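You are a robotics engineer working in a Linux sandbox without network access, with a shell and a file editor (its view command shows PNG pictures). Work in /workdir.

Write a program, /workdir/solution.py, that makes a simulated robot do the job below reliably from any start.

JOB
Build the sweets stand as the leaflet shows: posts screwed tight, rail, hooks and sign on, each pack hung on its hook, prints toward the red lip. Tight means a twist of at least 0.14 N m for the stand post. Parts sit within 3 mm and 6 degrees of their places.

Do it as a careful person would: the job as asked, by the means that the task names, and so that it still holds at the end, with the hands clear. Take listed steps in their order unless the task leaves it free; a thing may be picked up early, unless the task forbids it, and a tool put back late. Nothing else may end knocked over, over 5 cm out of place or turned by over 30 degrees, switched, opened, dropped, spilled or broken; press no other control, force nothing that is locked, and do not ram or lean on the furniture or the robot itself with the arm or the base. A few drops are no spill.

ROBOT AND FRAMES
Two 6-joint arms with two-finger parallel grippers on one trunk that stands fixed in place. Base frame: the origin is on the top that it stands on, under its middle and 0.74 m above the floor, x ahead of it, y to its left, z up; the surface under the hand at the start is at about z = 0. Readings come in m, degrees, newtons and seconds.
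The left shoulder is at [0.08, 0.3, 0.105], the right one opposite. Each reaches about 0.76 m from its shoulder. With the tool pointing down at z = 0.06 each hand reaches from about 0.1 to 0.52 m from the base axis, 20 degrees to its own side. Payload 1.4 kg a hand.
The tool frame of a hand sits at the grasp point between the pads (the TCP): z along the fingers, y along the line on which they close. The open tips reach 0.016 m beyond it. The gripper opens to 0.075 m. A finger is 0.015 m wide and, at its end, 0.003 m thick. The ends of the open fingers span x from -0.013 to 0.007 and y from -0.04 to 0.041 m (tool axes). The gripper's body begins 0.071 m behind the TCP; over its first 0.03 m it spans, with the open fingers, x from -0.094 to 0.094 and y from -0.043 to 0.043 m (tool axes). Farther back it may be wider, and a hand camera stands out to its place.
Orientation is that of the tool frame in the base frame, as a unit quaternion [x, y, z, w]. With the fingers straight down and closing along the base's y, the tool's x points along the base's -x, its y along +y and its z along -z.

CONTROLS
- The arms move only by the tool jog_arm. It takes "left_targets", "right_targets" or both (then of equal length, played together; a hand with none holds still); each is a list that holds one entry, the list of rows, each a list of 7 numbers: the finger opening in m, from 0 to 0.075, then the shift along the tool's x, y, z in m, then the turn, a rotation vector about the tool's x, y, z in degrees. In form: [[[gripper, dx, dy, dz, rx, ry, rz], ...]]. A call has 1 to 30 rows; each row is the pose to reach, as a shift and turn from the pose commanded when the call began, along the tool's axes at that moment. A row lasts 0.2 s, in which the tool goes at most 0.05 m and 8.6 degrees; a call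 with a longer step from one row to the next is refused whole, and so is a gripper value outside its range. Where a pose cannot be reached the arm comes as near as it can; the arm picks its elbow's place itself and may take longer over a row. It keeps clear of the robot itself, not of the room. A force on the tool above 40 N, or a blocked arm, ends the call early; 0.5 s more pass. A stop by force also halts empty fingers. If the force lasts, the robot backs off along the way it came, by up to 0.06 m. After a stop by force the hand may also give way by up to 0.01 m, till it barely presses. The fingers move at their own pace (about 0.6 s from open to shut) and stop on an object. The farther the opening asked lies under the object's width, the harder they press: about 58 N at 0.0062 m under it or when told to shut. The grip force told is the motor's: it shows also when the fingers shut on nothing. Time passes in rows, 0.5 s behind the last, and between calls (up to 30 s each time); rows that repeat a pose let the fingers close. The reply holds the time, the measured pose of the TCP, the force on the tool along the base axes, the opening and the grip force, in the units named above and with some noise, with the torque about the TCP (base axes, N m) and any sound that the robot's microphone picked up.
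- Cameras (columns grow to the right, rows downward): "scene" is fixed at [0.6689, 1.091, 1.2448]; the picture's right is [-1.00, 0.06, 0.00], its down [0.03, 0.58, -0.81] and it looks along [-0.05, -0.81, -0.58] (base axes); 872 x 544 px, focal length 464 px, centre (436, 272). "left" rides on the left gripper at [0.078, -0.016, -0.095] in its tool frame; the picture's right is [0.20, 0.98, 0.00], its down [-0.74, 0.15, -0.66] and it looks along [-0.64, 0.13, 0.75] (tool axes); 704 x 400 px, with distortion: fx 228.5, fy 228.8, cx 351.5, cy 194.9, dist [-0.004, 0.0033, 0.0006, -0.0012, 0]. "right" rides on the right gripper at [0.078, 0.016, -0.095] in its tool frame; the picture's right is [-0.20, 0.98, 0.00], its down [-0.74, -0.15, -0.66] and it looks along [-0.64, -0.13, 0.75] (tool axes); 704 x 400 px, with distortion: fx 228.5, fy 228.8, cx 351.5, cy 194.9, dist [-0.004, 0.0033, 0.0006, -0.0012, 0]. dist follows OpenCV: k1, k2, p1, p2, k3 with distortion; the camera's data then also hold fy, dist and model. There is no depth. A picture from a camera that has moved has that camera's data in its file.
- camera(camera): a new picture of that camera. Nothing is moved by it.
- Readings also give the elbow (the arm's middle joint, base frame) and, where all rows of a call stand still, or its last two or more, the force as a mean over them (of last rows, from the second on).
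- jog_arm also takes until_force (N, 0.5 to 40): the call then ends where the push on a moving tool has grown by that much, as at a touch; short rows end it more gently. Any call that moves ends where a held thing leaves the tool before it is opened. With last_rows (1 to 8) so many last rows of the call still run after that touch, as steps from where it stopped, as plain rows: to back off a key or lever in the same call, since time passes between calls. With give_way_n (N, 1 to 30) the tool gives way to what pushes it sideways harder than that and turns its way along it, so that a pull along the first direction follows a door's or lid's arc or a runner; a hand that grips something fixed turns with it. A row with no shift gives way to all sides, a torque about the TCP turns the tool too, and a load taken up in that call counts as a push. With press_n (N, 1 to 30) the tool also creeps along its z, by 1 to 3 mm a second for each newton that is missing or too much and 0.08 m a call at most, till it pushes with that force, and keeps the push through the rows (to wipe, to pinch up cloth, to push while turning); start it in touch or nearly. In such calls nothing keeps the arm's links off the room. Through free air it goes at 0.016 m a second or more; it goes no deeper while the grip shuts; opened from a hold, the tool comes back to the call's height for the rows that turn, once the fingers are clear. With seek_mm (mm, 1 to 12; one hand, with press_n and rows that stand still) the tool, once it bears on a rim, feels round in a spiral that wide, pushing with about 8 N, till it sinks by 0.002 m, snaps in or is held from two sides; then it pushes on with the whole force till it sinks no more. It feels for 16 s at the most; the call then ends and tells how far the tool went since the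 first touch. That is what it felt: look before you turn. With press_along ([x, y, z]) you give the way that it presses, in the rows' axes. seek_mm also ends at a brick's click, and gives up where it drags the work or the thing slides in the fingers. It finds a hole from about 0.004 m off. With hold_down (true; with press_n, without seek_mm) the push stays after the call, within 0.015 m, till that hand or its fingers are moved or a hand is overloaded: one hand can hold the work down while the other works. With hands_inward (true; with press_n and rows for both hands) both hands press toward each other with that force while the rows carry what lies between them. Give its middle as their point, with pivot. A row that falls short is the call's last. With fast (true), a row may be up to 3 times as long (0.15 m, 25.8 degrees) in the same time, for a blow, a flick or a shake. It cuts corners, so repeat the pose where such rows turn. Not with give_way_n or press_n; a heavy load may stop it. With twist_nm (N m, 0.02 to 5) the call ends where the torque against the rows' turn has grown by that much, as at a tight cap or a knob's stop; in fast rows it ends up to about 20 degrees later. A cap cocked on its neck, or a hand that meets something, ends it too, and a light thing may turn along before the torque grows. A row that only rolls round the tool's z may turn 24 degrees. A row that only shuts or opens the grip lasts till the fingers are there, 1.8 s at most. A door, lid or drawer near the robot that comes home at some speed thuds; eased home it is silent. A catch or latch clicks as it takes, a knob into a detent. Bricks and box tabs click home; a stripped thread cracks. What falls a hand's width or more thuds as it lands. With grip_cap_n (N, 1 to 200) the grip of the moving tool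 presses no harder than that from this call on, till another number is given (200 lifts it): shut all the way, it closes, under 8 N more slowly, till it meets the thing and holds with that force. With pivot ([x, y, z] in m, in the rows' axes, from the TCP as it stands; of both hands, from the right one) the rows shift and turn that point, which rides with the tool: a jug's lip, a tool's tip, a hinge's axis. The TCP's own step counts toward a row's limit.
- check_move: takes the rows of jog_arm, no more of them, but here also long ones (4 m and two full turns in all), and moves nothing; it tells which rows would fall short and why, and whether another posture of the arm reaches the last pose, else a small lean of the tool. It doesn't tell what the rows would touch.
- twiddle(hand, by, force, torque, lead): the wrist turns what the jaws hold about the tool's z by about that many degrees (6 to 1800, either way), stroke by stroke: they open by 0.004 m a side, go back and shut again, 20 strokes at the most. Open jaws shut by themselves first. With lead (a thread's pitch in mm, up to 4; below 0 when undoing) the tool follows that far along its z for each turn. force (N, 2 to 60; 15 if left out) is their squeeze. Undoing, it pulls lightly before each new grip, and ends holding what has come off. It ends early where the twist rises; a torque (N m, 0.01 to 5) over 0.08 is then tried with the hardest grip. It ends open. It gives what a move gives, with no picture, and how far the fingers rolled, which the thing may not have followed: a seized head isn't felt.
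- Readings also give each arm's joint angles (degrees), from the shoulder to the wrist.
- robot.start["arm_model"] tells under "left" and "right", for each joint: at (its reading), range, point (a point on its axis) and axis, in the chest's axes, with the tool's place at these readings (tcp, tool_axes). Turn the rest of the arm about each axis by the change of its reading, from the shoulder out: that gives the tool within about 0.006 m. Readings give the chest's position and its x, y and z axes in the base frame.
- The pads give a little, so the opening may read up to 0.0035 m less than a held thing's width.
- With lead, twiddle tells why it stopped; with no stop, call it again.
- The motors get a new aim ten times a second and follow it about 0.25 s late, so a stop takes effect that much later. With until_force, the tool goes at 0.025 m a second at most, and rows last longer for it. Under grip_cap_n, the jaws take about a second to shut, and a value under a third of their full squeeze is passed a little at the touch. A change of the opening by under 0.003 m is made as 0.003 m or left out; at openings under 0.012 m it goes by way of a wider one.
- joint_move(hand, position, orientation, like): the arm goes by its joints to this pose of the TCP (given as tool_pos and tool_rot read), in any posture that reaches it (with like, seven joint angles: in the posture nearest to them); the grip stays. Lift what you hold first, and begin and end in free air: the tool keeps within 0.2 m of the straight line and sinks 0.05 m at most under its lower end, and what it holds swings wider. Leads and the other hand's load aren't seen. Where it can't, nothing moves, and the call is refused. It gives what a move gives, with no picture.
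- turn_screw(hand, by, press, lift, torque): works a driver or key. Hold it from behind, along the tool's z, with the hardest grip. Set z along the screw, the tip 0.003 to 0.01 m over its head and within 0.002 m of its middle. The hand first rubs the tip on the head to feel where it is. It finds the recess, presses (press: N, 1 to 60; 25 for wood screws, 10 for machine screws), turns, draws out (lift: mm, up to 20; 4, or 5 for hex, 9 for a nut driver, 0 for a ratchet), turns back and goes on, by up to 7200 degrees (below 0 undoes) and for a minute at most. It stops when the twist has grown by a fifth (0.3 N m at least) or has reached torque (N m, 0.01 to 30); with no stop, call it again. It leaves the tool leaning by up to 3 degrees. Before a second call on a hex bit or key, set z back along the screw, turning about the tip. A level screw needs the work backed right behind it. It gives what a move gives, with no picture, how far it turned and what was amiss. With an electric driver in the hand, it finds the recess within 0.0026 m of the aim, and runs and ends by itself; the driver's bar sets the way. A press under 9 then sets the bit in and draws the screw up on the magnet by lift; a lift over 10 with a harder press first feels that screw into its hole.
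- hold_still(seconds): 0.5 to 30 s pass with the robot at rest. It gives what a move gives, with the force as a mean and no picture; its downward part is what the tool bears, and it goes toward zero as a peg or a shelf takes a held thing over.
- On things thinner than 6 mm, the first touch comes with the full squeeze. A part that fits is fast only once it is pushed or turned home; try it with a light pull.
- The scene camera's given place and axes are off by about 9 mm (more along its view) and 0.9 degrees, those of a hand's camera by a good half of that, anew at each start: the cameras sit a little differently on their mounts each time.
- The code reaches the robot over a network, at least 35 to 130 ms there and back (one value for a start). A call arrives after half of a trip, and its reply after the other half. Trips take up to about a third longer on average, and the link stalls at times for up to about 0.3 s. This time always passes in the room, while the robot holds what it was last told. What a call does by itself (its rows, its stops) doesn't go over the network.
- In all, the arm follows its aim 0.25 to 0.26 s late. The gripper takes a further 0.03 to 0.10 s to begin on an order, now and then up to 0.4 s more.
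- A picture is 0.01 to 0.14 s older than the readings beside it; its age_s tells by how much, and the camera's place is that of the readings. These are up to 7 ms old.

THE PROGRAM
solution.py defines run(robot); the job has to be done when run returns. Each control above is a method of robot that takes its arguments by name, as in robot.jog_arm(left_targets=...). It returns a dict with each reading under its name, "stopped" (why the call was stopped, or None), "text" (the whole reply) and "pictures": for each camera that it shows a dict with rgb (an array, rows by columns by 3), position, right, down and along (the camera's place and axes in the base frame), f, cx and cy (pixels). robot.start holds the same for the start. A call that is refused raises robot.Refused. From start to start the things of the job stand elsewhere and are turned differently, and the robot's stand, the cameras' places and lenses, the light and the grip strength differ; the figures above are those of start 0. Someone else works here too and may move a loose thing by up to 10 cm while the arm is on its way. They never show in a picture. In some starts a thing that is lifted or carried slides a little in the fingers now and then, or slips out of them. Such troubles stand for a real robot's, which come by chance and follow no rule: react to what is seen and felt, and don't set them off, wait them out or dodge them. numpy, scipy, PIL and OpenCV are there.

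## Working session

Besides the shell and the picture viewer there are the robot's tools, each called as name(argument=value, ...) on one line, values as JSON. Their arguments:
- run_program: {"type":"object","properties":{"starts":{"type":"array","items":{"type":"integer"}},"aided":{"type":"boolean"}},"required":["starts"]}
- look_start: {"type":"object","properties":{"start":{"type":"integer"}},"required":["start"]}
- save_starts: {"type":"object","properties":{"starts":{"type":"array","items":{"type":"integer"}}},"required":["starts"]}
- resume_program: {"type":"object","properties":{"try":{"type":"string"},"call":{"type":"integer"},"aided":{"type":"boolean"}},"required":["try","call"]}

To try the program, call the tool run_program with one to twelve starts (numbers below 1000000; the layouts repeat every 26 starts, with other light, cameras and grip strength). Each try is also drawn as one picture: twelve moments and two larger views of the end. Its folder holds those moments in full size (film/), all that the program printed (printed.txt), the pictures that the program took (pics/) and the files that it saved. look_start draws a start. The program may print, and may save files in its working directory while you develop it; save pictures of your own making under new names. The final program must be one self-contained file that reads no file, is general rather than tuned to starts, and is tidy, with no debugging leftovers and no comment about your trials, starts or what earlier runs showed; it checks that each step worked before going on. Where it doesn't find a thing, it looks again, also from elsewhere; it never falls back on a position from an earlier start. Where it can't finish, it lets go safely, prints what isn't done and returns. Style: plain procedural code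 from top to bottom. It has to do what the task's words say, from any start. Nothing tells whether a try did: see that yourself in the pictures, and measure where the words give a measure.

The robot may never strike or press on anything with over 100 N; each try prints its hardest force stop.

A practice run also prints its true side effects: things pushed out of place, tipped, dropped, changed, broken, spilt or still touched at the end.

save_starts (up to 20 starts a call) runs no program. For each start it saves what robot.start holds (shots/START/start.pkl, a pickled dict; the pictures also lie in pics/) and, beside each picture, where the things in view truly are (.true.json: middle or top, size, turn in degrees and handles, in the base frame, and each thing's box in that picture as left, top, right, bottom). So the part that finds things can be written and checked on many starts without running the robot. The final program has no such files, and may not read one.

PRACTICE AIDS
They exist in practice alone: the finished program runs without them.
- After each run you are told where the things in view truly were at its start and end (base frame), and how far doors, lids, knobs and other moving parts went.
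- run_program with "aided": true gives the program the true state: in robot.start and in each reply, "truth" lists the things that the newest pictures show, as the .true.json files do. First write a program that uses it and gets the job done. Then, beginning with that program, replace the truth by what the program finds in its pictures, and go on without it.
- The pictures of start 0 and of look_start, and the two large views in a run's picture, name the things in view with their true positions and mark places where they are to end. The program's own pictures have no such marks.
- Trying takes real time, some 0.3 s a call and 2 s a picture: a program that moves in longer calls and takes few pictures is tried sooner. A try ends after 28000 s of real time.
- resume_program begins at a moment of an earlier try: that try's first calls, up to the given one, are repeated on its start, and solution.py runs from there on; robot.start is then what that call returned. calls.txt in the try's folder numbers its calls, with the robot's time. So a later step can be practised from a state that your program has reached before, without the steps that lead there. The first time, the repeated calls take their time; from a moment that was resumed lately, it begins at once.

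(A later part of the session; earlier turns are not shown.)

```bash
cd /workdir/dev; cat src/50_vision.py
```

```text
# ---------------------------------------------------------------- pictures

EDGE_ERROR = spread(0.15, 0.03)
SIZE_ERROR = 0.4 * MM
GAMMA = 1.7
SURPRISE = 40
BENCH = 0.08, 0.55, 0.49


def ramp(x, zero, one):
    return np.clip((x - zero) / (one - zero), 0, 1)


def colour_maps(rgb):
    """For each colour, how well each pixel fits it, from 0 to 1. The picture is scaled so that white is 1."""
    hue, tint, light = cv2.split(cv2.cvtColor(rgb.astype(np.float32), cv2.COLOR_RGB2HSV))
    dark = ramp(light, 0.43, 0.3) * ramp(tint * light, 0.14, 0.1)

    def coloured(middle, width, least):
        near = ramp(np.abs((hue - middle + 180) % 360 - 180), width + 4, width - 4)
        return np.maximum(near * ramp(tint, least - 0.08, least + 0.08), 0.45 * dark)

    return {"white": ramp(tint, 0.27, 0.17) * ramp(light, 0.36, 0.5), "black": dark,
            "any": np.ones_like(hue), "metal": 0.2 + 0.8 * ramp(tint * light, 0.2, 0.11),
            "red": coloured(358, 17, 0.42), "yellow": coloured(46, 15, 0.54),
            "green": coloured(130, 48, 0.25), "blue": coloured(220, 20, 0.28), "purple": coloured(275, 30, 0.3)}


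def make_view(hand, picture):
    rgb = cv2.GaussianBlur(picture["rgb"].astype(np.float32) ** GAMMA, (0, 0), 0.6) ** (1 / GAMMA)
    return SimpleNamespace(hand=hand, camera=hand + " camera", rgb=rgb, size=rgb.shape[1::-1],
                           maps=colour_maps(rgb / arms[hand].white),
                           failed={}, searched=[],  # DEV
                           focal=np.array([picture["f"], picture.get("fy", picture["f"])]),
                           centre=np.array([picture["cx"], picture["cy"]]), dist=picture.get("dist", np.zeros(5)))


def project(view, points):
    """Pixels of points in the camera's frame."""
    x, y = (points[:, :2] / np.maximum(points[:, 2:], 0.005)).T
    k1, k2, p1, p2, k3 = view.dist
    r2 = np.minimum(x * x + y * y, 5)
    radial = 1 + r2 * (k1 + r2 * (k2 + r2 * k3))
    return np.c_[x * radial + 2 * p1 * x * y + p2 * (r2 + 2 * x * x),
                 y * radial + p1 * (r2 + 2 * y * y) + 2 * p2 * x * y] * view.focal + view.centre


def pixel_slopes(view, X, points, normals):
    """How far the points move along these picture directions as their frame X is nudged."""
    seen = apply(X, points)
    flat = normals * view.focal / seen[:, 2:]
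    along = np.c_[flat, -(flat * seen[:, :2]).sum(1) / seen[:, 2]] @ X[:3, :3]
    return np.c_[along, np.cross(points, along)]


def hand_solids(T, width, with_camera=True):
    """The solids of a hand at the pose T, each with its pose."""
    fingers = [(one, T @ frame(np.diag([1, side, 1]), (0, side * width / 2, 0))) for side in (-1, 1) for one in FINGER]
    return fingers + [(one, T) for one in PALM + [CAMERA_BODY] * with_camera]


def seat_of(name):
    """The piece of the wooden block in which a hook waits."""
    waiting = KIND[name] == "hook" and parent[name] is None and value[name][2, 2] > 0.97
    return [HOOK_SEAT] if waiting else []


def screens(view, but):
    """All solids that may hide a part, with their poses seen from the camera."""
    back = inverse(pose(view.camera))
    found = [pair for hand in HANDS for pair in hand_solids(back @ pose(hand), arms[hand].width, hand != view.hand)]
    for name in KIND:
        if name in value:
            X = back @ pose(name)
            found += [(one, X) for one in SHAPES[KIND[name]].solids * (name not in but) + seat_of(name)]
    return found


def unhidden(solids, points):
    """Which points (camera's frame) no solid hides."""
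    free = np.ones(len(points), bool)
    for one, X in solids:
        back = inverse(X)
        free[free] = ~crossed(one, back[:3, 3], apply(back, points[free]))
    return free


def outline(view, model, X, others, spacing=3):
    """The edge points of a part at X that show in the picture, with their outward directions there."""
    points, tangents, one, two = model.edges.transpose(1, 0, 2)
    eye = unit(inverse(X)[:3, 3] - points)
    a, b = (eye * one).sum(1), (eye * two).sum(1)
    border = np.where(model.is_rim, a > 0.2, (a > 0) != (b > 0))
    crease = ~model.is_rim & (np.minimum(a, b) > 0.15) & ((one * two).sum(1) < 0.5)
    seen = apply(X, points)
    pixels = project(view, seen)
    keep = np.flatnonzero((border | crease) & (seen[:, 2] > 0.03)
                          & (pixels > 4).all(1) & (pixels < np.subtract(view.size, 5)).all(1))
    keep = keep[np.unique(pixels[keep] // spacing @ (1, 1000), return_index=True)[1]]
    keep = keep[unhidden([(one, X) for one in model.solids] + others, seen[keep])]
    along = unit(project(view, apply(X, points[keep] + 0.1 * MM * unit(tangents[keep]))) - pixels[keep])
    normals = np.c_[-along[:, 1], along[:, 0]]
    outward = np.where(model.is_rim[:, None], two, one + two)[keep]
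    outward = project(view, apply(X, points[keep] + 0.1 * MM * outward)) - pixels[keep]
    normals *= np.sign((normals * outward).sum(1, keepdims=True) + 1e-9)
    within = 1.03 * (seen[keep] - np.c_[2.5 * normals / view.focal, np.zeros(len(keep))] * seen[keep, 2:])
    clear = np.ones(len(keep), bool)
    for printed in model.solids:
        if inverse(X)[:3, 3] @ printed.facing > printed.corners[0] @ printed.facing:
            clear &= unhidden([(printed, X)], within) | (model.edge_colour[keep] == printed.colour)
    keep = keep[clear]
    _, edge, counts = np.unique(np.c_[tangents, one, two][keep].round(3), axis=0, return_inverse=True, return_counts=True)
    return SimpleNamespace(points=points[keep], pixels=pixels[keep], normals=normals[clear],
                           weights=1 / (1 + counts[edge.ravel()] / 10),
                           border=border[keep], colours=model.edge_colour[keep])


def profiles(image, pixels, normals, steps):
    """The image along the normal of each point, averaged over three pixels along its edge."""
    total = 0
    for side in (-1, 0, 1):
        at = (pixels + side * normals[:, ::-1] * (1, -1))[:, None] + steps[:, None] * normals[:, None]
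        total = total + cv2.remap(image, at.astype(np.float32), None, cv2.INTER_CUBIC, borderMode=cv2.BORDER_REPLICATE)
    return total / 3


def edge_scores(view, line, reach):
    """Along each point's normal: the steps in pixels, and how good an edge in the part's colour lies there."""
    steps = np.arange(-2 * int(reach + 4), 2 * int(reach + 4) + 1) / 2
    rgb = profiles(view.rgb, line.pixels, line.normals, steps).clip(0)
    contrast, slope = (np.linalg.norm(np.roll(tones, -1, 1) - np.roll(tones, 1, 1), axis=2) for tones in (rgb, rgb ** GAMMA))
    fit = np.ones_like(slope)
    for colour in set(line.colours):
        chosen = line.colours == colour
        fit[chosen] = profiles(view.maps[colour], line.pixels[chosen], line.normals[chosen], steps).clip(0, 1)
    within = np.maximum(np.roll(fit, 3, 1), np.roll(fit, 6, 1))
    beyond = np.minimum(np.roll(fit, -3, 1), np.roll(fit, -6, 1))
    colours = np.where(line.border[:, None], within * (1 - 0.5 * beyond), 0.7 * np.maximum(within, beyond))
    before, after = np.roll(slope, 1, 1), np.roll(slope, -1, 1)
    peaks = (slope >= before) & (slope > after) & (contrast > 2.5) & (np.abs(steps) <= reach)
    finer = (0.25 * (before - after) / np.minimum(before - 2 * slope + after, -1e-6)).clip(-0.5, 0.5)
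    return steps + finer, peaks * colours * contrast / (contrast + 8)


def best_nudge(view, line, J, doubt, reach):
    """Tries many small motions of an outline at once, ever closer round the best, for the one with most edges."""
    scores = edge_scores(view, line, reach)[1] * line.weights[:, None]
    columns, rows = np.arange(scores.shape[1]), np.arange(len(scores))[:, None]
    prior, random = np.linalg.inv(doubt), np.random.default_rng(0)
    mean, cloud = np.zeros(6), np.linalg.inv(prior / 2 + J.T @ J / len(J) / (0.35 * reach) ** 2)
    for _ in range(9):
        blur = max(0.8, 0.4 * np.sqrt(((J @ cloud) * J).sum(1).mean()))
        blurred = scores.copy()
        for by in range(1, int(5 * blur)):
            wider = np.maximum(scores[:, (columns - by).clip(0)], scores[:, (columns + by).clip(max=columns[-1])])
            blurred = np.maximum(blurred, wider * np.exp(-0.5 * (by / 2 / blur) ** 2))
        tries = mean + random.standard_normal((800, 6)) @ np.linalg.cholesky(cloud).T
        at = np.rint(2 * J @ tries.T + columns[-1] / 2).astype(int).clip(0, columns[-1])
        total = blurred[rows, at].sum(0) - 0.1 * ((tries @ prior) * tries).sum(1)
        best = tries[np.argsort(-total)[:30]]
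        mean, cloud = best.mean(0), np.cov(best.T) + 0.1 * cloud
        if blur == 0.8:
            break
    return mean


def fit_edges(view, trace, expected, doubt, limit=24):
    """Fits a pose (camera's frame) to the picture's edges. trace(X) gives the outline at the pose X."""
    X, prior = expected, np.linalg.inv(doubt)
    for stage in range(4):
        line = trace(X)
        if line.border.sum() < 10:
            return None
        J = pixel_slopes(view, X, line.points, line.normals)
        if stage < 2:
            reach = min(limit, 2 + 4 * np.sqrt(((J @ doubt) * J).sum(1).max()))
            X, limit = X @ nudge(best_nudge(view, line, J, doubt, reach)), max(4, reach / 3)
            continue
        steps, scores = edge_scores(view, line, 2.5)
        best = np.arange(len(steps)), (scores * np.exp(-0.5 * (steps / 1.2) ** 2)).argmax(1)
        targets, quality = line.pixels + steps[best][:, None] * line.normals, scores[best]
        for _ in range(3):
            miss = ((targets - project(view, apply(X, line.points))) * line.normals).sum(1)
            J = pixel_slopes(view, X, line.points, line.normals)
            weight = line.weights * quality / (1 + (miss / 0.6) ** 2) / 0.6 ** 2
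            H, pull = J.T @ (J * weight[:, None]), J.T @ (weight * miss)
            last, X = X, X @ nudge(np.linalg.solve(H + prior, pull + prior @ as_nudge(inverse(X) @ expected)))
    noise = np.linalg.inv(H + np.diag(spread(200, 60) ** -2))
    measured, noise = last @ nudge(noise @ pull), noise + np.diag(EDGE_ERROR ** 2)
    farther = (line.points.mean(0) - inverse(X)[:3, 3]) * SIZE_ERROR / np.linalg.norm(line.points.std(0))
    noise[:3, :3] += np.outer(farther, farther)
    good = (quality > 0.1) & (np.abs(miss) < 1.3)
    return SimpleNamespace(pose=X, measured=measured, noise=noise, line=line, good=good, size=line.border.sum(),
                           support=support(J[line.border], good[line.border]), share=good[line.border].mean())


def support(J, good):
    """The share of an outline that the picture bears out, along the direction in which it is least."""
    ways = unit(J[:, :3])
    return eigvalsh(ways[good].T @ ways[good] + 4 * good.mean() * np.eye(3), ways.T @ ways + 4 * np.eye(3))[0]


def surprise(view, name, fit):
    """How far a fit lies from what was believed, in squared standard deviations."""
    expected, J = relative(name, view.camera)
    off = as_nudge(inverse(expected) @ fit.measured)
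    return off @ np.linalg.solve(J @ cov @ J.T + fit.noise, off)


def fit_part(view, name):
    expected, J = relative(name, view.camera)
    model, others = SHAPES[KIND[name]], screens(view, [name])
    return fit_edges(view, lambda X: outline(view, model, X, others), expected, J @ cov @ J.T)


def calibrate_mount(view):
    """The open fingers show how the camera sits on its hand."""
    shares = np.linspace(0.1, 0.9, 9)[:, None, None]
    ends = np.concatenate([(FINGER_EDGES + (0, arms[view.hand].width / 2, 0)) * (1, side, 1) for side in (-1, 1)])
    points = (ends[:, 0] + shares * (ends[:, 1] - ends[:, 0])).reshape(-1, 3)
    tangents = np.tile(ends[:, 1] - ends[:, 0], (len(shares), 1))

    def trace(X):
        pixels = project(view, apply(X, points))
        along = unit(project(view, apply(X, points + 0.01 * tangents)) - pixels)
        return SimpleNamespace(points=points, pixels=pixels, normals=along[:, ::-1] * (1, -1),
                               weights=np.full(len(points), 0.5), border=np.ones(len(points), bool),
                               colours=np.full(len(points), "any"))

    expected, J = relative(view.hand, view.camera)
    fit = fit_edges(view, trace, expected, J @ cov @ J.T, limit=40)
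    if fit.support > 0.7:
        insist(view.hand, view.camera, fit.measured, fit.noise)
    return fit


def paint(view, solids, canvas, corner=(0, 0), ink=1):
    for one, X in solids:
        seen = apply(X, one.corners)
        if seen[:, 2].min() > 0.005:
            hull = cv2.convexHull(((project(view, seen) - corner) * 16).astype(np.int32))
            cv2.fillConvexPoly(canvas, hull, ink, shift=4)
    return canvas


def overlap(view, model, X, blob, open_to_view):
    """How well the part's silhouette at X, in its colours, covers a blob of the picture: 0 to 1."""
    seen = apply(X, model.corners)
    pixels = project(view, seen)
    (x0, y0), (x1, y1) = (bound.clip(0, view.size).astype(int) for bound in (pixels.min(0), pixels.max(0) + 1))
    if x1 <= x0 or y1 <= y0 or seen[:, 2].min() < 0.01:
        return 0
    window, eye = np.s_[y0:y1, x0:x1], inverse(X)[:3, 3]
    agrees = np.full((y1 - y0, x1 - x0), np.nan, np.float32)
    for one in model.solids:
        if np.median(np.ptp(one.corners, axis=0)) > 12 * MM and (eye - one.corners[0]) @ one.facing >= 0:
            drawn = paint(view, [(one, X)], np.zeros(agrees.shape, np.uint8), (x0, y0)) > 0
            np.copyto(agrees, view.maps[one.colour][window], where=drawn)
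    drawn = (agrees >= 0) & open_to_view[window]
    return agrees[drawn].sum() / (drawn.sum() + blob.area - (blob.mask[window] & drawn).sum())


def climb(score, X, step):
    """Shifts and turns a pose on the level as long as its score grows."""
    best = score(X)
    for scale in (1, 0.5, 0.25, 0.125):
        for _ in range(8):
            around = shift(*X[:3, 3])
            moves = [around @ nudge(np.eye(6)[axis] * size * scale * side) @ inverse(around) @ X
                     for axis, size in ((0, step), (1, step), (5, 12 * DEG)) for side in (-1, 1)]
            scores = [score(move) for move in moves]
            if max(scores) <= best:
                break
            best, X = max(scores), moves[np.argmax(scores)]
    return best, X


def guesses(view, name):
    """Poses in the room at which the part would look like some blob of the picture, the best first."""
    model, camera = SHAPES[KIND[name]], pose(view.camera)
    back, blank = inverse(camera), np.zeros(view.size[::-1], np.uint8)
    covered = cv2.dilate(paint(view, screens(view, view.missed), blank), np.ones((5, 5))) > 0
    mask = cv2.morphologyEx(((view.maps[model.colour] > 0.5) & ~covered).astype(np.uint8), cv2.MORPH_OPEN, np.ones((2, 2)))
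    count, labels, stats, centres = cv2.connectedComponentsWithStats(mask)
    length = np.ptp(model.solids[0].corners, axis=0).max()
    middles = [one.corners.mean(0) for one in model.solids[:2] if one.colour == model.colour]
    found = []
    for label in np.flatnonzero(stats[1:, 4] > 40) + 1:
        ray = camera[:3, :3] @ np.r_[(centres[label] - view.centre) / view.focal, 1]
        blob = SimpleNamespace(mask=labels == label, area=stats[label, 4])

        def score(X, blob=blob):
            return overlap(view, model, back @ X, blob, ~covered)

        for rest, sigma in RESTS[KIND[name]]:
            seeds = []
            for middle in apply(rest, np.array(middles)):
                depth = (middle[2] - camera[2, 3]) / min(ray[2], -1e-6)
                x, y, _ = camera[:3, 3] + depth * ray
                extent = stats[label, 2:4].max() * depth / view.focal[0]
                if BENCH[0] < x < BENCH[1] and abs(y) < BENCH[2] and 0.3 < extent / length < 3.5:
                    seeds += [shift(x, y) @ turn(z=yaw) @ shift(*-middle[:2]) @ rest for yaw in range(0, 360, 15)]
            seed = max(seeds, key=score, default=None)
            if seeds and score(seed) > 0.15:
                found.append((*climb(score, seed, min(length / 3, 0.016)), score, sigma))
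    return sorted((guess for guess in found if guess[0] > 0.5), key=lambda guess: -guess[0])[:3]


def set_down(name, X, sigma):
    """Starts a part afresh at X, with a spread that is given along the room's axes."""
    assume(name, X, np.zeros(6))
    loosen(name, sigma, frame(X[:3, :3].T))


def middle_of(name):
    return apply(pose(name), SHAPES[KIND[name]].solids[0].corners.mean(0))


def search(view, name, rival=None):
    """Looks all over the picture for a loose part. Where it beats its rival fit, it is taken to be from now on."""
    saved, best = (dict(value), dict(parent), cov.copy()), None
    for _, X, likeness, sigma in guesses(view, name):
        around = shift(*apply(X, SHAPES[KIND[name]].solids[0].corners.mean(0)))
        for yaw in {"hook": (0, 90, 180, 270), "post": (0,)}.get(KIND[name], (0, 180)):
            set_down(name, around @ turn(z=yaw) @ inverse(around) @ X, sigma)
            fit = fit_part(view, name)
            if fit and fit.size >= 25:
                fit.merit = fit.support + fit.share + likeness(pose(view.camera) @ fit.pose)
                if best is None or fit.merit > best[0].merit:
                    best = fit, value[name], sigma
    value.clear()
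    value.update(saved[0])
    parent.update(saved[1])
    cov[:] = saved[2]
    if best is None or best[0].support < 0.72 or best[0].merit < 2.3:
        return None
    fit, X, sigma = best
    if rival and fit.support + fit.share < rival.support + rival.share + 0.15:
        return None
    if name not in value or surprise(view, name, fit) > SURPRISE:
        set_down(name, X, sigma)
    return fit


def take_in(view, name, fit):
    fit.surprise = surprise(view, name, fit)  # DEV
    insist(name, view.camera, fit.measured, fit.noise)
    view.fits[name] = fit
    if name == "foot":
        on_white = (fit.line.pixels - 4 * fit.line.normals)[fit.good & (fit.line.colours == "white")]
        if len(on_white) > 100:
            x, y = on_white.astype(int).T
            arms[view.hand].white = np.median(view.rgb[y, x], axis=0)


def let_slide(name, mm, degrees, down=0):
    """A held part may slide between the pads, mostly downward, and turn about the line on which they close."""
    loosen(name, spread((mm, mm / 10, mm), (degrees / 10, degrees, degrees / 10)), inverse(value[name]) @ PINCH)
    across = inverse(value[name])[:3, 1]
    fall = pose(name)[2, :3] - across * (across @ pose(name)[2, :3])
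    cov[SLOT[name], SLOT[name]][:3, :3] += np.outer(fall, fall) * (down * MM) ** 2


def agrees(view, name, fit):
    least = 1.3 - fit.share if fit and name == arms[view.hand].holds else 0.55
    return fit is not None and fit.support > least and surprise(view, name, fit) < SURPRISE


def fit_held(view, name):
    """Fits a held part where it was and where it may have slid to, and keeps the account that suits the picture."""
    steady, before = fit_part(view, name), cov.copy()
    unmoved = agrees(view, name, steady) and surprise(view, name, steady) < 12
    let_slide(name, 1.2, 7, down=5)
    slid = fit_part(view, name)
    if agrees(view, name, slid) and not (unmoved and steady.support + steady.share > slid.support + slid.share - 0.1):
        dlog("SLID", name, steady and (steady.support, steady.share), slid.support, slid.share, mmdeg(inverse(relative(name, view.camera)[0]) @ slid.pose))  # DEV
        return slid
    cov[:] = before
    return steady


def study(view, loose):
    """Takes in all that a picture shows. Loose parts that are not where they were are searched for."""
    view.fits, view.missed, gone, weak = {}, [], [], {}
    for name in KIND:
        fit = (fit_held if name == arms[view.hand].holds else fit_part)(view, name) if name in value else None
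        if agrees(view, name, fit) and name in loose and fit.support < 0.85:
            view.missed.append(name)
            weak[name] = fit
        elif agrees(view, name, fit):
            take_in(view, name, fit)
        elif name not in value or fit:
            view.missed.append(name)
            view.failed[name] = fit  # DEV
            if fit: fit.surprise = surprise(view, name, fit)  # DEV
            if fit and fit.size >= 25 and fit.share < 0.4:
                gone.append(name)
    for name in [name for name in view.missed if name in loose]:
        fit = search(view, name, weak.get(name)) or weak.get(name)
        if fit and (name in value):
            take_in(view, name, fit)
            view.missed.remove(name)
            if fit is not weak.get(name): view.searched.append(name)  # DEV
            for twin in loose:
                if twin != name and twin in value and np.linalg.norm(middle_of(twin) - middle_of(name)) < 12 * MM:
                    del value[twin]
        elif name in gone and name in value and name != "foot":
            del value[name]
```

```bash
cd /workdir/dev; cat src/70_handling.py
```

```text
# ---------------------------------------------------------------- taking and placing

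HOVER = 30 * MM
LEANING = [attitude(heading, pitch) for pitch in (10, 16, 20, 23, 26, 30) for heading in (-90, 90)]


def handling(tips, attitudes, width, opening, squeeze=200):
    """How a kind of part is held: where the fingertips go (mm) and how the tool may stand, in the part's frame."""
    grasps = [shift(*np.multiply(tip, MM)) @ way @ inverse(TIP) for way in attitudes for tip in tips]
    return SimpleNamespace(grasps=grasps, width=width * MM, opening=opening * MM, squeeze=squeeze)


HANDLING = {"post": handling([(0, 0, 72)], [attitude(heading, 0) for heading in range(0, 360, 30)], 26, 48),
            "rail": handling([(0, 0, 6)], LEANING, 30, 48),
            "hook": handling([(0, 0, 12.5)], LEANING, 18, 28),
            "sign": handling([(-11.7, 0, 34)], LEANING, 3, 22),
            **{colour + " pack": handling([(0, 20.5, 74)], LEANING, 3, 20, 20) for colour in PACKS}}
blocked = []


def ease(hand, goal, opening, cloud, lift):
    """From 0 to 1: how much room the joints and the hand have at a pose and above it. 0 if it won't do."""
    (low, high), least = usable_range(hand), 1
    for T in (shift(z=lift) @ goal, goal):
        q = reach(hand, T)
        if q is None:
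            return 0
        least = min(least, np.minimum(q - low, high - q).min() / (4 * DEG))
    least = min(least, np.interp(q[ELBOW], (30 * DEG, 60 * DEG), (0.5, 1)))
    solids = hand_solids(goal, opening)
    room = min(clearance(solids, cloud, board=False), clearance(solids, cloud) * 3)
    return min(least, np.interp(room, (MM, 3 * MM, 10 * MM), (0, 0.6, 1)))


def awkwardness(hand, T):
    """From 0 to about 1: how far the tool stands from the shoulder, leans, and looks away from the bench's middle."""
    outward = T[:3, 3] - apply(arms[hand].chest, arms[hand].points[0])
    inward = unit(np.array([0.3, 0, T[2, 3]]) - T[:3, 3])
    return np.linalg.norm(outward[:2]) + (1 + T[2, 2]) + 0.1 * (1 + T[:3, 0] @ inward)


def merit(hand, goal, opening, cloud, lift):
    return ease(hand, goal, opening, cloud, lift) * (1 - 0.25 * awkwardness(hand, goal))


def choose_grasp(names, places, lift):
    """The part, hand, grasp and place that leave the most room both where the part is and where it goes."""
    how, options = HANDLING[KIND[names[0]]], []
    for hand in HANDS:
        clouds = {name: obstacles(hand, [name, other_hand(hand)]) for name in names}
        for grasp in how.grasps:
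            here, name = max((merit(hand, pose(name) @ grasp, how.opening, clouds[name], HOVER)
                              * 0.5 ** sum(apart(pose(name) @ grasp, T)[1] < 2 * DEG for T, who in blocked if who == name),
                              name) for name in names)
            options += [(here * merit(hand, pose("foot") @ place @ grasp, how.opening, clouds[name], lift),
                         name, hand, grasp, place) for place in places if here > 0]
    best = max(options, key=lambda option: option[0], default=[0])
    if best[0] <= 0:
        raise Trouble(f"no hand can bring the {KIND[names[0]]} to its place")
    return best[1:]


def forget(name):
    value.pop(name, None)
    parent[name] = None


def find(robot, kind):
    """The loose parts of a kind whose place is known. If there is none, the hands look around for one."""
    wanted = [name for name in loose_parts() if KIND[name] == kind]
    if not any(name in value for name in wanted):
        next((view for view in views_around(robot, wanted) if set(wanted) & set(view.fits)), None)
    if not any(name in value for name in wanted):
        raise Trouble(f"the {kind} is nowhere to be seen")
    return [name for name in wanted if name in value]


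def check_still_there(robot, hand, name):
    """Looks whether a loose part lies where the hand is heading for."""
    aimed = pose(name)
    for doubt in (1, 3):
        loosen(name, spread((doubt, doubt, 0), (0, 0, 1.5 * doubt)), frame(aimed[:3, :3].T))
        if name in look(robot, hand, [name]).fits or name not in value:
            break
    else:
        forget(name)
    if name not in value or apart(aimed, pose(name))[0] > 6 * MM or apart(aimed, pose(name))[1] > 8 * DEG:
        raise Trouble(f"the {name} is not where the hand reached for it")


def settle(robot, hand, goal, within=0.7 * MM):
    """Moves the fingertips to a pose, and tells by how much they still miss it."""
    for tries in range(6):
        glide(robot, hand, goal)
        miss = np.linalg.norm(apply(pose(hand), TIP[:3, 3]) - apply(goal, TIP[:3, 3]))
        if miss < within * (1 + 0.2 * tries) or (tries >= 2 and miss > 4 * MM):
            break
    return miss


def grips(hand, name):
    return -2 * MM < HANDLING[KIND[name]].width - arms[hand].width < min(4 * MM, HANDLING[KIND[name]].width - MM)


def pick(robot, hand, name, grasp):
    """Takes a loose part and lifts it."""
    how = HANDLING[KIND[name]]
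    set_grip(robot, hand, how.opening)
    depth = SHAPES[KIND[name]].corners[:, 2].max() - apply(grasp, TIP[:3, 3])[2]
    travel(robot, hand, solve(hand, shift(z=depth + 15 * MM) @ pose(name) @ grasp, reach(hand, pose(name) @ grasp))[0])
    check_still_there(robot, hand, name)
    settle(robot, hand, shift(z=depth + 3 * MM) @ pose(name) @ grasp, 1.5 * MM)
    check_still_there(robot, hand, name)
    glide(robot, hand, shift(z=3 * MM) @ pose(name) @ grasp)
    check_still_there(robot, hand, name)
    if settle(robot, hand, pose(name) @ grasp) > 2.5 * MM:
        blocked.append((pose(name) @ grasp, name))
        raise Trouble(f"the {hand} hand did not get down to the {name}")
    dlog("grasp off", mmdeg(inverse(pose(name) @ grasp) @ pose(hand)))  # DEV
    set_grip(robot, hand, 0, grip_cap_n=how.squeeze)
    dlog("width", arms[hand].width)  # DEV
    if not grips(hand, name):
        set_grip(robot, hand, how.opening)
        raise Trouble(f"the fingers missed the {name}")
    take_hold(hand, name, grasp)
    rise(robot, hand, HOVER)


def take_hold(hand, name, grasp):
    """The pads centre the part between them and turn it flat to them."""
    hand_over(name, hand)
    arms[hand].holds = name
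    axes = grasp @ PINCH
    loosen(name, spread((0.4, 1.5, 0.3), (1.5, 0.5, 3)), axes)
    insist(name, hand, inverse(grasp), turned_spread(spread((50, 0.4, 50), (0.7, 50, 1.5)), axes))


def check_grip(hand):
    name = arms[hand].holds
    if not grips(hand, name):
        arms[hand].holds = None
        forget(name)
        raise Trouble(f"the {name} has slipped out of the fingers")


def watch(robot, hand):
    """Looks at what the hand holds and at the stand."""
    name = arms[hand].holds
    check_grip(hand)
    for slide in (0.3, 8):
        let_slide(name, slide, slide)
        view = look(robot, hand, ["foot"])
        dlog("inhand", name, mmdeg(value[name]), dev_truth(robot, hand))  # DEV
        if name in view.fits:
            return view
    raise Trouble(f"the {name} is not in the hand as it should be")


def tool_for(name, place):
    """Where the tool has to be for the part that it holds to lie at a place of the stand."""
    return pose("foot") @ place @ inverse(value[name])


def fetch(robot, kind, places, lift):
    """Takes a part of a kind, unless a hand has one, and carries it over the best of its places."""
    hand = next((hand for hand in HANDS if arms[hand].holds), None)
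    if hand is None:
        name, hand, grasp, place = choose_grasp(find(robot, kind), places, lift)
        dlog("FETCH", name, hand, mmdeg(grasp), "pitch %.0f" % (np.arccos(-grasp[2, 2]) / DEG))  # DEV
        park(robot, other_hand(hand))
        pick(robot, hand, name, grasp)
        places = [place]
    name = arms[hand].holds
    watch(robot, hand)
    place = min(places, key=lambda place: solve(hand, tool_for(name, place), LOOKOUTS[1])[1])
    seed = reach(hand, tool_for(name, place))
    travel(robot, hand, solve(hand, tool_for(name, shift(z=lift) @ place), LOOKOUTS[1] if seed is None else seed)[0])
    watch(robot, hand)
    return name, hand, place


def offsets(name, place, points):
    """How far these points of the part (mm) lie from where they belong, in the stand's axes."""
    points = np.multiply(points, MM)
    return apply(relative(name, "foot")[0], points) - apply(place, points)


def line_up(robot, hand, place, points, within, along=2):
    """Brings the held part to a place until a picture shows its points in line with it."""
    name = arms[hand].holds

    def miss():
        off = np.abs(offsets(name, place, points))
        dlog("off", (offsets(name, place, points) / MM).round(1).tolist(), mmdeg(inverse(place) @ relative(name, "foot")[0]))  # DEV
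        return max(off[:, along].max() / (2.5 * MM), np.linalg.norm(np.delete(off, along, 1), axis=1).max() / within)

    for allowed in (1, 1, 1.25, 1.5, 2):
        for _ in range(5):
            glide(robot, hand, tool_for(name, place))
            check_grip(hand)
            if miss() < allowed:
                break
        watch(robot, hand)
        if miss() < 1.2 * allowed:
            return
    raise Trouble(f"the {name} does not get in line with its place")


def ease_in(robot, hand, place, distances, points, way=(0, 0, 1)):
    """Moves the held part toward a place step by step, and tells how far out (mm, along the way) it has stayed."""
    name, lagged = arms[hand].holds, False
    for distance in distances:
        glide(robot, hand, tool_for(name, shift(*np.multiply(way, distance * MM)) @ place), pace=0.004, free=False)
        check_grip(hand)
        out = offsets(name, place, points) @ way / MM
        dlog("ease", distance, (offsets(name, place, points) / MM).round(1).tolist(), arms[hand].force)  # DEV
        if out.mean() > distance + (3 if lagged else 5):
            break
        lagged = out.mean() > distance + 1.5
    return out.mean()


def seek(robot, hand):
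    """Feels round for the hole under the held part, and pushes the part in."""
    reply = send(robot, hand, [arms[hand].aim] * 4, press_n=8, seek_mm=5, press_along=(-pose(hand)[2, :3]).tolist())
    dlog("seek", [v for k, v in reply.items() if "went" in k])  # DEV
    regain_aim(robot, hand)
    check_grip(hand)


def let_go(robot, hand):
    """Opens the fingers. From now on the part rides with the stand."""
    arm = arms[hand]
    name, arm.holds = arm.holds, None
    hand_over(name, "foot")
    loosen(name, spread(1.5, 1.5))
    set_grip(robot, hand, HANDLING[KIND[name]].opening)


def rise(robot, hand, by):
    """Lifts the hand straight up as far as it can, and lets it lean for the rest."""
    start = pose(hand)
    for _ in range(3):
        way, done = [arms[hand].q], pose(hand)[2, 3] - start[2, 3]
        if done > by - 5 * MM:
            break
        for height in np.linspace(done, by, int((by - done) / 0.01) + 2)[1:]:
            way.append(solve(hand, shift(z=height) @ start, way[-1], care=0.05)[0])
        drive(robot, hand, way[1:], pace=0.008)
    regain_aim(robot, hand)
```

```bash
cd /workdir/dev; cat src/80_job.py src/90_dev.py; cat rp.py r.sh build.py sub.py
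```

```text
# ---------------------------------------------------------------- the steps of the leaflet

RAIL_AT = shift(STUD_X * MM, 0, (PLATE + POST_BODY) * MM)
ON_RAIL = shift(z=RAIL_HEIGHT * MM) @ RAIL_AT
ENDS = [(0, STUD_Y, 0), (0, -STUD_Y, 0)]
TIGHT = 0.2
HANG_X, PACK_HOLE, HOLE_PLAY = 40, 83, 3
HOOK_TIPPED = shift(9 * MM) @ turn(y=5) @ shift(-9 * MM)


def part_at(kind, place):
    """The part of that kind which has been put at a place of the stand, if any."""
    return next((name for name in KIND if KIND[name] == kind and parent.get(name) == "foot"
                 and apart(value[name], place)[0] < 20 * MM), None)


def seen_at(robot, hand, name, place, play):
    """Looks at a part that should be at a place of the stand to within its play, and tells how far off it is."""
    assume(name, place, play, on="foot")
    if name not in look(robot, hand, ["foot"]).fits:
        rise(robot, hand, HOVER)
        if not any(name in view.fits for view in views_around(robot, ["foot"])):
            forget(name)
            raise Trouble(f"the {name} is not at its place")
    dlog("SEEN", name, mmdeg(inverse(place) @ value[name]), "+-", mmdeg(np.sqrt(np.diag(cov)[SLOT[name]])))  # DEV
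    return as_nudge(inverse(place) @ value[name])


def hold_foot(robot, hand, side):
    """Presses the foot down, well away from the stud on that side."""
    cloud = obstacles(hand, ["foot"])
    spots = [shift(0, -side * y * MM, PLATE * MM) @ attitude(heading, 0) @ inverse(TIP)
             for y in (110, 80, 50) for heading in range(0, 360, 30)]
    merits = [merit(hand, pose("foot") @ spot, 0, cloud, HOVER)
              * clearance(hand_solids(pose("foot") @ shift(z=HOVER) @ spot, 0), cloud) for spot in spots]
    if max(merits) <= 0:
        raise Trouble("there is no room to hold the foot down")
    spot = spots[np.argmax(merits)]
    set_grip(robot, hand, 0, grip_cap_n=200)
    travel(robot, hand, solve(hand, pose("foot") @ shift(z=HOVER) @ spot, reach(hand, pose("foot") @ spot))[0])
    look(robot, hand, ["foot"])
    glide(robot, hand, pose("foot") @ shift(z=2 * MM) @ spot)
    send(robot, hand, [arms[hand].aim] * 8, press_n=12, hold_down=True)


def wrist_stroke(hand, axis):
    """Joint readings for the longest clockwise turn, up to half a turn, that the tool can make about an upright axis."""
    arm, cloud = arms[hand], obstacles(hand, KIND)
    x, y = -(inverse(axis) @ pose(hand))[:2, 0]
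    heading, sides = np.arctan2(y, x) / DEG, []
    for step in (6.5, -6.5):
        q, side = arm.q, []
        for i in range(1, 28):
            goal = axis @ attitude(heading + i * step, 0)
            q, miss = solve(hand, goal, q, margin=2.5 * DEG)
            if miss > 0.2 * MM or clearance(hand_solids(goal, OPEN), cloud) < 15 * MM:
                break
            side.append(q)
        sides.append(side)
    back = sides[0][:max(14, 27 - len(sides[1]))][::-1]
    return back, ([solve(hand, axis @ attitude(heading, 0), arm.q)[0]] + sides[1])[:28 - len(back)]


def screw_tight(robot, hand, name, stud):
    """Turns a post stroke by stroke, until it is seen to be down and has stopped the wrist twice in a row."""
    axis = pose("foot") @ stud @ shift(z=HANDLING["post"].grasps[0][2, 3] + 2 * MM)
    back, ahead = wrist_stroke(hand, axis)
    stroke, at, stops, stopped = back + ahead, len(back), 0, False
    if len(stroke) < 8:
        raise Trouble("there is no room to turn the " + name)
    for _ in range(2500 // int(6.5 * len(stroke))):
        regain_aim(robot, hand)
        drive(robot, hand, stroke[at::-1])
        assume(name, stud, spread((0.1, 0.1, 3), 0.1), on="foot")
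        down = name in look(robot, hand).fits and value[name][2, 3] < stud[2, 3] + 1.5 * MM
        stops = (stopped and down) * (1 + stops * (at < 5))
        dlog("stroke", at, len(stroke), stopped, mmdeg(inverse(stud) @ value[name]))  # DEV
        if stops == 2:
            return insist(name, "foot", stud, np.diag(spread(0.2, 0.1) ** 2))
        set_grip(robot, hand, 0, grip_cap_n=200)
        if not grips(hand, name):
            set_grip(robot, hand, HANDLING["post"].opening)
            forget(name)
            raise Trouble(f"the {name} is not on its stud")
        reply = drive(robot, hand, stroke[1:], free=False, first=[arms[hand].aim @ turn(z=3)], twist_nm=TIGHT)
        at, stopped = np.linalg.norm(np.array(stroke) - arms[hand].q, axis=1).argmin(), "torque" in (reply["stopped"] or "")
        set_grip(robot, hand, HANDLING["post"].opening)
    raise Trouble(f"the {name} does not get tight")


def reach_over(robot, name, height):
    """Brings an open hand over a part of the stand, ready to take it again."""
    how = HANDLING[KIND[name]]
    clouds = {hand: obstacles(hand, [name, other_hand(hand)]) for hand in HANDS}
    best, hand, grasp = max(((merit(hand, pose(name) @ grasp, how.opening, clouds[hand], 5 * MM), hand, grasp)
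                             for hand in HANDS for grasp in how.grasps), key=lambda option: option[0])
    if best <= 0:
        raise Trouble(f"no hand reaches the {name}")
    park(robot, other_hand(hand))
    set_grip(robot, hand, how.opening)
    travel(robot, hand, solve(hand, shift(z=height) @ pose(name) @ grasp, reach(hand, pose(name) @ grasp), care=0.05)[0])
    return hand, grasp


def fit_post(robot, side):
    stud = shift(STUD_X * MM, side * STUD_Y * MM, PLATE * MM)
    name = part_at("post", stud)
    if name:
        hand, grasp = reach_over(robot, name, 65 * MM)
        settle(robot, hand, pose(name) @ grasp, 1.5 * MM)
    else:
        name, hand, place = fetch(robot, "post", [stud @ turn(z=angle) for angle in range(0, 360, 30)], 25 * MM)
        line_up(robot, hand, shift(z=(STUD_TOP - PLATE + 3) * MM) @ place, [(0, 0, 0)], 0.7 * MM)
        if ease_in(robot, hand, place, (9, 6, 4), [(0, 0, 0)]) > 8:
            seek(robot, hand)
            if offsets(name, place, [(0, 0, 0)])[0, 2] > 8 * MM:
                raise Trouble(f"the {name} did not go onto its stud")
        let_go(robot, hand)
    hold_foot(robot, other_hand(hand), side)
    screw_tight(robot, hand, name, stud)
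    rise(robot, other_hand(hand), HOVER)
    rise(robot, hand, 2 * HOVER)


def lay_on_pins(robot, kind, places, mouth, back=0):
    """Lowers the rail or the sign onto both pins. The mouth is the height (mm) at which it may first touch."""
    name, hand, place = fetch(robot, kind, places, (mouth + 18) * MM)
    aim = shift(-back * MM) @ place
    line_up(robot, hand, shift(z=(mouth + 5) * MM) @ aim, ENDS, 1 * MM)
    dev_save("over" + kind)  # DEV
    if ease_in(robot, hand, aim, [mouth - 2, *range(mouth - 6, 0, -5), -1], ENDS) > 4:
        raise Trouble(f"the {name} did not go onto the pins")
    let_go(robot, hand)
    rise(robot, hand, 45 * MM)
    off = seen_at(robot, hand, name, place, spread((0.4, 0.4, 2), (1, 0.5, 0.15)))
    if off[2] + abs(off[3]) * STUD_Y * MM > 5 * MM:
        raise Trouble(f"the {name} is not down")
    insist(name, "foot", place, np.diag(spread((5, 5, 0.2), (0.05, 0.3, 5)) ** 2))


def fit_rail(robot):
    if not part_at("rail", RAIL_AT):
        lay_on_pins(robot, "rail", [RAIL_AT, RAIL_AT @ turn(z=180)], POST_TOP - POST_BODY)


def fit_sign(robot):
    if not part_at("sign", ON_RAIL):
        lay_on_pins(robot, "sign", [ON_RAIL], 18, back=0.7)


def fit_hook(robot, y):
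    place, peg = shift(y=y * MM) @ ON_RAIL, [(0, 0, -PEG)]
    name = part_at("hook", place)
    if name:
        hand = reach_over(robot, name, 20 * MM)[0]
    else:
        name, hand, _ = fetch(robot, "hook", [place], 30 * MM)
        line_up(robot, hand, shift(z=(PEG + 4) * MM) @ place, peg, 0.8 * MM)
        if ease_in(robot, hand, place, (13, 10, 6, 1.5), peg) > 6:
            seek(robot, hand)
            if offsets(name, place, peg)[0, 2] > 6 * MM:
                raise Trouble(f"the {name} did not go into its hole")
            glide(robot, hand, shift(z=2 * MM) @ pose(hand), free=False)
        let_go(robot, hand)
        rise(robot, hand, 20 * MM)
    for _ in range(4):
        off = seen_at(robot, hand, name, place, spread((0.4, 0.4, 3), (0.3, 0.5, 6)))
        if off[2] < 2.5 * MM and abs(off[5]) < 2.5 * DEG:
            return insist(name, "foot", place, np.diag(spread((5, 5, 0.2), 50) ** 2))
        value[name] = place
        hand, grasp = reach_over(robot, name, 20 * MM)
        settle(robot, hand, shift(z=9 * MM) @ pose(name) @ grasp)
        settle(robot, hand, shift(z=1 * MM) @ pose(name) @ grasp)
        set_grip(robot, hand, 0, grip_cap_n=20)
        set_grip(robot, hand, HANDLING["hook"].opening)
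        rise(robot, hand, 20 * MM)
    raise Trouble(f"the {name} does not sit straight")


def hang_pack(robot, kind, y):
    hook = part_at("hook", shift(y=y * MM) @ ON_RAIL)
    along, hole = unit(ROD[1] - ROD[0]), [(0, 0, PACK_HOLE)]
    on_rod = ROD[0] + along * (HANG_X - ROD[0, 0]) / along[0]
    tip = np.linalg.norm(ROD[1] - on_rod)

    def threaded(out):
        """The pack's pose with the rod's line through the middle of its hole, that far out from where it is to hang."""
        return shift(*apply(value[hook], (on_rod + out * along) * MM) - (0, 0, PACK_HOLE * MM))

    name, hand, _ = fetch(robot, kind, [threaded(tip + 22)], 0)
    try:
        line_up(robot, hand, threaded(tip + 6), hole, 0.9 * MM, along=0)
        line_up(robot, hand, threaded(tip + 5), hole, 0.9 * MM, along=0)
        dev_save("before" + name)  # DEV
        if ease_in(robot, hand, threaded(0), (tip - 6,), hole, along) > tip - 2.5 or hook not in watch(robot, hand).fits:
            raise Trouble(f"the rod did not go through the {name}")
        ease_in(robot, hand, threaded(0), (tip - 13, 1), hole, along)
        line_up(robot, hand, shift(z=-2 * MM) @ threaded(0), hole, 1 * MM)
    except Trouble:
        if arms[hand].holds:
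            ease_in(robot, hand, threaded(0), (tip + 22,), hole, along)
        raise
    let_go(robot, hand)
    rise(robot, hand, 45 * MM)
    value[hook] = value[hook] @ HOOK_TIPPED
    loosen(hook, spread(0.3, (0.5, 1.5, 1.5)))
    seen_at(robot, hand, name, shift(z=-HOLE_PLAY * MM) @ threaded(0), spread((3, 1.5, 1), (2, 3, 5)))


def clear_up(robot):
    """After a trouble: both hands go up, with whatever they still hold."""
    for hand in HANDS:
        if arms[hand].holds and not grips(hand, arms[hand].holds):
            forget(arms[hand].holds)
            arms[hand].holds = None
        if np.abs(arms[hand].q - PARKED).max() > 5 * DEG:
            rise(robot, hand, HOVER)


def put_down(robot, hand):
    """Lays what the hand holds on a free spot of the board."""
    name, cloud = arms[hand].holds, obstacles(hand)
    here = pose(hand)
    sunk = shift(z=BOARD_TOP + MM - apply(pose(name), SHAPES[KIND[name]].corners)[:, 2].min()) @ here
    goals = [shift(x - here[0, 3], y - here[1, 3]) @ sunk for x in (0.33, 0.37, 0.41) for y in np.arange(-0.3, 0.31, 0.05)]
    goal = max((goal for goal in goals if reach(hand, goal) is not None), default=None,
               key=lambda goal: clearance(with_load(hand, goal, OPEN), cloud, board=False))
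    if goal is not None:
        travel(robot, hand, solve(hand, shift(z=HOVER) @ goal, reach(hand, goal))[0])
        glide(robot, hand, goal, pace=0.005, free=False)
        let_go(robot, hand)
        hand_over(name, None)
        rise(robot, hand, 2 * HOVER)


def attempt(robot, step, *arguments, tries=5):
    for _ in range(tries):
        try:
            step(robot, *arguments)
            return True
        except (Trouble, robot.Refused) as trouble:
            print("Trying again:", trouble)
            dlog("TROUBLE", trouble, dev_truth(robot, "left", ""), dev_truth(robot, "right", ""))  # DEV
            dev_save(f"trouble{DEV.calls}")  # DEV
            clear_up(robot)
    return False


def withdraw(robot, hand):
    if arms[hand].holds:
        put_down(robot, hand)
    park(robot, hand)


STEPS = [("the left post", fit_post, 1), ("the right post", fit_post, -1), ("the rail", fit_rail),
         *[(f"the hook at {y} mm", fit_hook, y) for y in HOOK_Y[::-1]], ("the sign", fit_sign),
         *[(f"the {colour} pack", hang_pack, colour + " pack", y) for colour, y in zip(PACKS, HOOK_Y)]]


def build(robot, steps):
    for done, (_, *step) in enumerate(steps):
        dev_save(f"step{len(STEPS) - len(steps) + done}")  # DEV
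        if not attempt(robot, *step):
            print("Not done:", ", ".join(label for label, *_ in steps[done:]))
            break
    for hand in HANDS:
        attempt(robot, withdraw, hand, tries=2)


def run(robot):
    robot = DevRobot(robot)  # DEV
    set_up_arms(robot.start)
    survey(robot)
    build(robot, STEPS)
# DEV{
DEV = SimpleNamespace(n=0, robot=None, calls=0, moves=[], last=None)


def dev_overlay(view, s=2):
    im = cv2.resize(np.clip(view.rgb, 0, 255).astype(np.uint8)[:, :, ::-1], None, fx=s, fy=s, interpolation=cv2.INTER_CUBIC)
    for f in {**view.failed, **view.fits}.values():
        if f is None:
            continue
        for p, g, b in zip(f.line.pixels, f.good, f.line.border):
            cv2.circle(im, tuple(np.round(((p + .5) * s - .5) * 16).astype(int)), int(8 + 3 * s),
                       ((0, 255, 0) if b else (255, 255, 0)) if g else ((255, 0, 255) if b else (0, 128, 255)), -1, cv2.LINE_AA, 4)
    return np.ascontiguousarray(im[::-1, ::-1])


def dev_view(view):
    DEV.n += 1
    if DEV.robot is None:
        return
    cv2.imwrite(f"o{DEV.n:03d}.jpg", dev_overlay(view), [cv2.IMWRITE_JPEG_QUALITY, 88])
    short = lambda n: n[:2] + n[-1] if n[-1] != "k" else n[:3]
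    dlog(f"o{DEV.n}", view.hand[0], *["%s%s:%.2f/%d" % ("*" * (n in view.searched), short(n), f.support, f.surprise) for n, f in view.fits.items()],
         "|", *["%s:%.2f/%d" % (short(n), f.support, f.surprise) for n, f in view.failed.items() if f])


def dev_state(hand, wanted, picture):
    picture = dict(picture, rgb=cv2.imencode(".png", picture["rgb"])[1])
    pickle.dump((DEV.calls, hand, list(wanted), value, parent, cov.astype(np.float64), arms, picture, DEV.last.get("truth")), open(f"s{DEV.n + 1:03d}.pkl", "wb"))


def dlog(*a):
    if DEV.robot is not None:
        with open("log.txt", "a") as f:
            print(f"[{DEV.calls}]", *a, file=f)


def mmdeg(v):
    v = as_nudge(v) if np.ndim(v) == 2 else v
    return "(" + " ".join("%.1f" % x for x in np.r_[v[:3] / MM, v[3:] / DEG]) + ")"


def dev_save(tag):
    dlog("CHECKPOINT", tag)
    pickle.dump(DEV.moves, open("moves.pkl", "wb"))
    pickle.dump((DEV.calls, DEV.n, value, parent, cov, arms), open(f"cp_{tag.replace(' ', '')}.pkl", "wb"))


def dev_load(blob):
    DEV.calls, DEV.n, v, p, c, a = pickle.loads(blob)
    value.update(v), parent.update(p), arms.update(a)
    cov[:] = c


def dev_truth(robot, hand, *names):
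    if not names:
        return [(t["name"][:9], t["centre"], t["yaw"], t.get("tilt")) for t in DEV.last.get("truth", []) if np.linalg.norm(np.subtract(t["centre"], pose(hand)[:3, 3])) < 0.075]
    return [(t["name"][:9], t["centre"], t["yaw"], t.get("tilt")) for t in robot.camera(camera=hand).get("truth", []) if any(n in t["name"] for n in names) and "leaf" not in t["name"]]


class DevRobot:
    def __init__(self, robot):
        self.robot, self.start, self.Refused = robot, robot.start, robot.Refused
        DEV.robot = self

    def __getattr__(self, name):
        def call(**k):
            try:
                r = getattr(self.robot, name)(**k)
            finally:
                DEV.calls += 1
            DEV.last = r
            opts = {a: b for a, b in k.items() if "targets" not in a and a not in ("position", "orientation", "like", "camera", "hand")}
            if name not in ("camera", "joint_move") and (opts or r.get("stopped") or "sound" in r["text"].lower() or "heard" in r["text"].lower()):
                keys = [key for key in r if key not in ("text", "pictures", "truth", "stopped") and not key.startswith(("left", "right", "chest"))]
                dlog(name, opts, r.get("stopped"), {key: r[key] for key in keys})
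            return r
        return call
# DEV}
"""offline helpers"""
import sol, pickle, json, glob, cv2, numpy as np
from sol import *
np.set_printoptions(linewidth=200, suppress=True, precision=2)
def pic(run, call, hand):
    f=f'/workdir/runs/{run}/pics/{call:03d}_{hand}'
    p=json.load(open(f+'.json')); p['rgb']=cv2.imread(f+'.png')[:,:,::-1]; return p
def cp(run, tag):
    value.clear(); parent.clear(); dev_load(open(f'/workdir/runs/{run}/cp_{tag}.pkl','rb').read())
def state(run, n):
    """belief just before overlay n was studied -> view, wanted"""
    value.clear(); parent.clear()
    call,hand,wanted,v,p,c,a,picture,truth=pickle.load(open(f'/workdir/runs/{run}/s{n:03d}.pkl','rb'))
    value.update(v); parent.update(p); arms.update(a); cov[:]=c
    picture['rgb']=cv2.imdecode(picture['rgb'],1)
    view=make_view(hand,picture); view.truth=truth; view.call=call
    return view,[name for name in loose_parts() if name in wanted or name not in value]
def show(*views, half=None):
    I=[dev_overlay(v) for v in views]
    if len(I)>1:
        I=[cv2.resize(i,(704,400),interpolation=cv2.INTER_AREA) for i in I]
        if len(I)%2:I.append(I[0]*0)
        I=[np.vstack([np.hstack(I[i:i+2]) for i in range(0,len(I),2)])]
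    cv2.imwrite('/workdir/v/a.png',I[0])
#!/bin/bash
# r.sh run tag 'statements' : build a resume program; prints the call number
cd /workdir/dev
cat > er.py <<E
def run(robot):
    dev_load(open('/workdir/runs/$1/cp_$2.pkl','rb').read());robot=DevRobot(robot)
    $3
E
./build.py $4 er.py
python -c "import pickle;print('call',pickle.load(open('/workdir/runs/$1/cp_$2.pkl','rb'))[0])"
#!/usr/bin/env python
"""build.py [extra.py] : dev build (extra replaces the run file); build.py final : strip DEV lines"""
import sys,glob,re,os
os.chdir(os.path.dirname(os.path.abspath(__file__)))
arg=sys.argv[1:] 
files=sorted(glob.glob('src/*.py'))
final=arg==['final']
src='\n\n\n'.join(open(f).read().strip('\n') for f in files)+'\n'
if final:
    src=re.sub(r'\n*# DEV\{.*?# DEV\}','',src,flags=re.S)
    src=''.join(l for l in src.splitlines(True) if '# DEV' not in l)
else:
    open('sol.py','w').write(src)
    for a in arg: src+='\n\n'+open(a).read()
open('../solution.py','w').write(src)
compile(src,'solution.py','exec')
print(len(src.splitlines()),'lines')
def sub(f,a,b,n=1):
    f='/workdir/dev/src/'+f
    s=open(f).read(); assert s.count(a)>=1,(f,a); open(f,'w').write(s.replace(a,b) if n==0 else s.replace(a,b,n))
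def between(f,a,b,new):
    f='/workdir/dev/src/'+f
    s=open(f).read(); i=s.index(a); j=s.index(b,i+1) if b else len(s)
    open(f,'w').write(s[:i]+new+s[j:])
```

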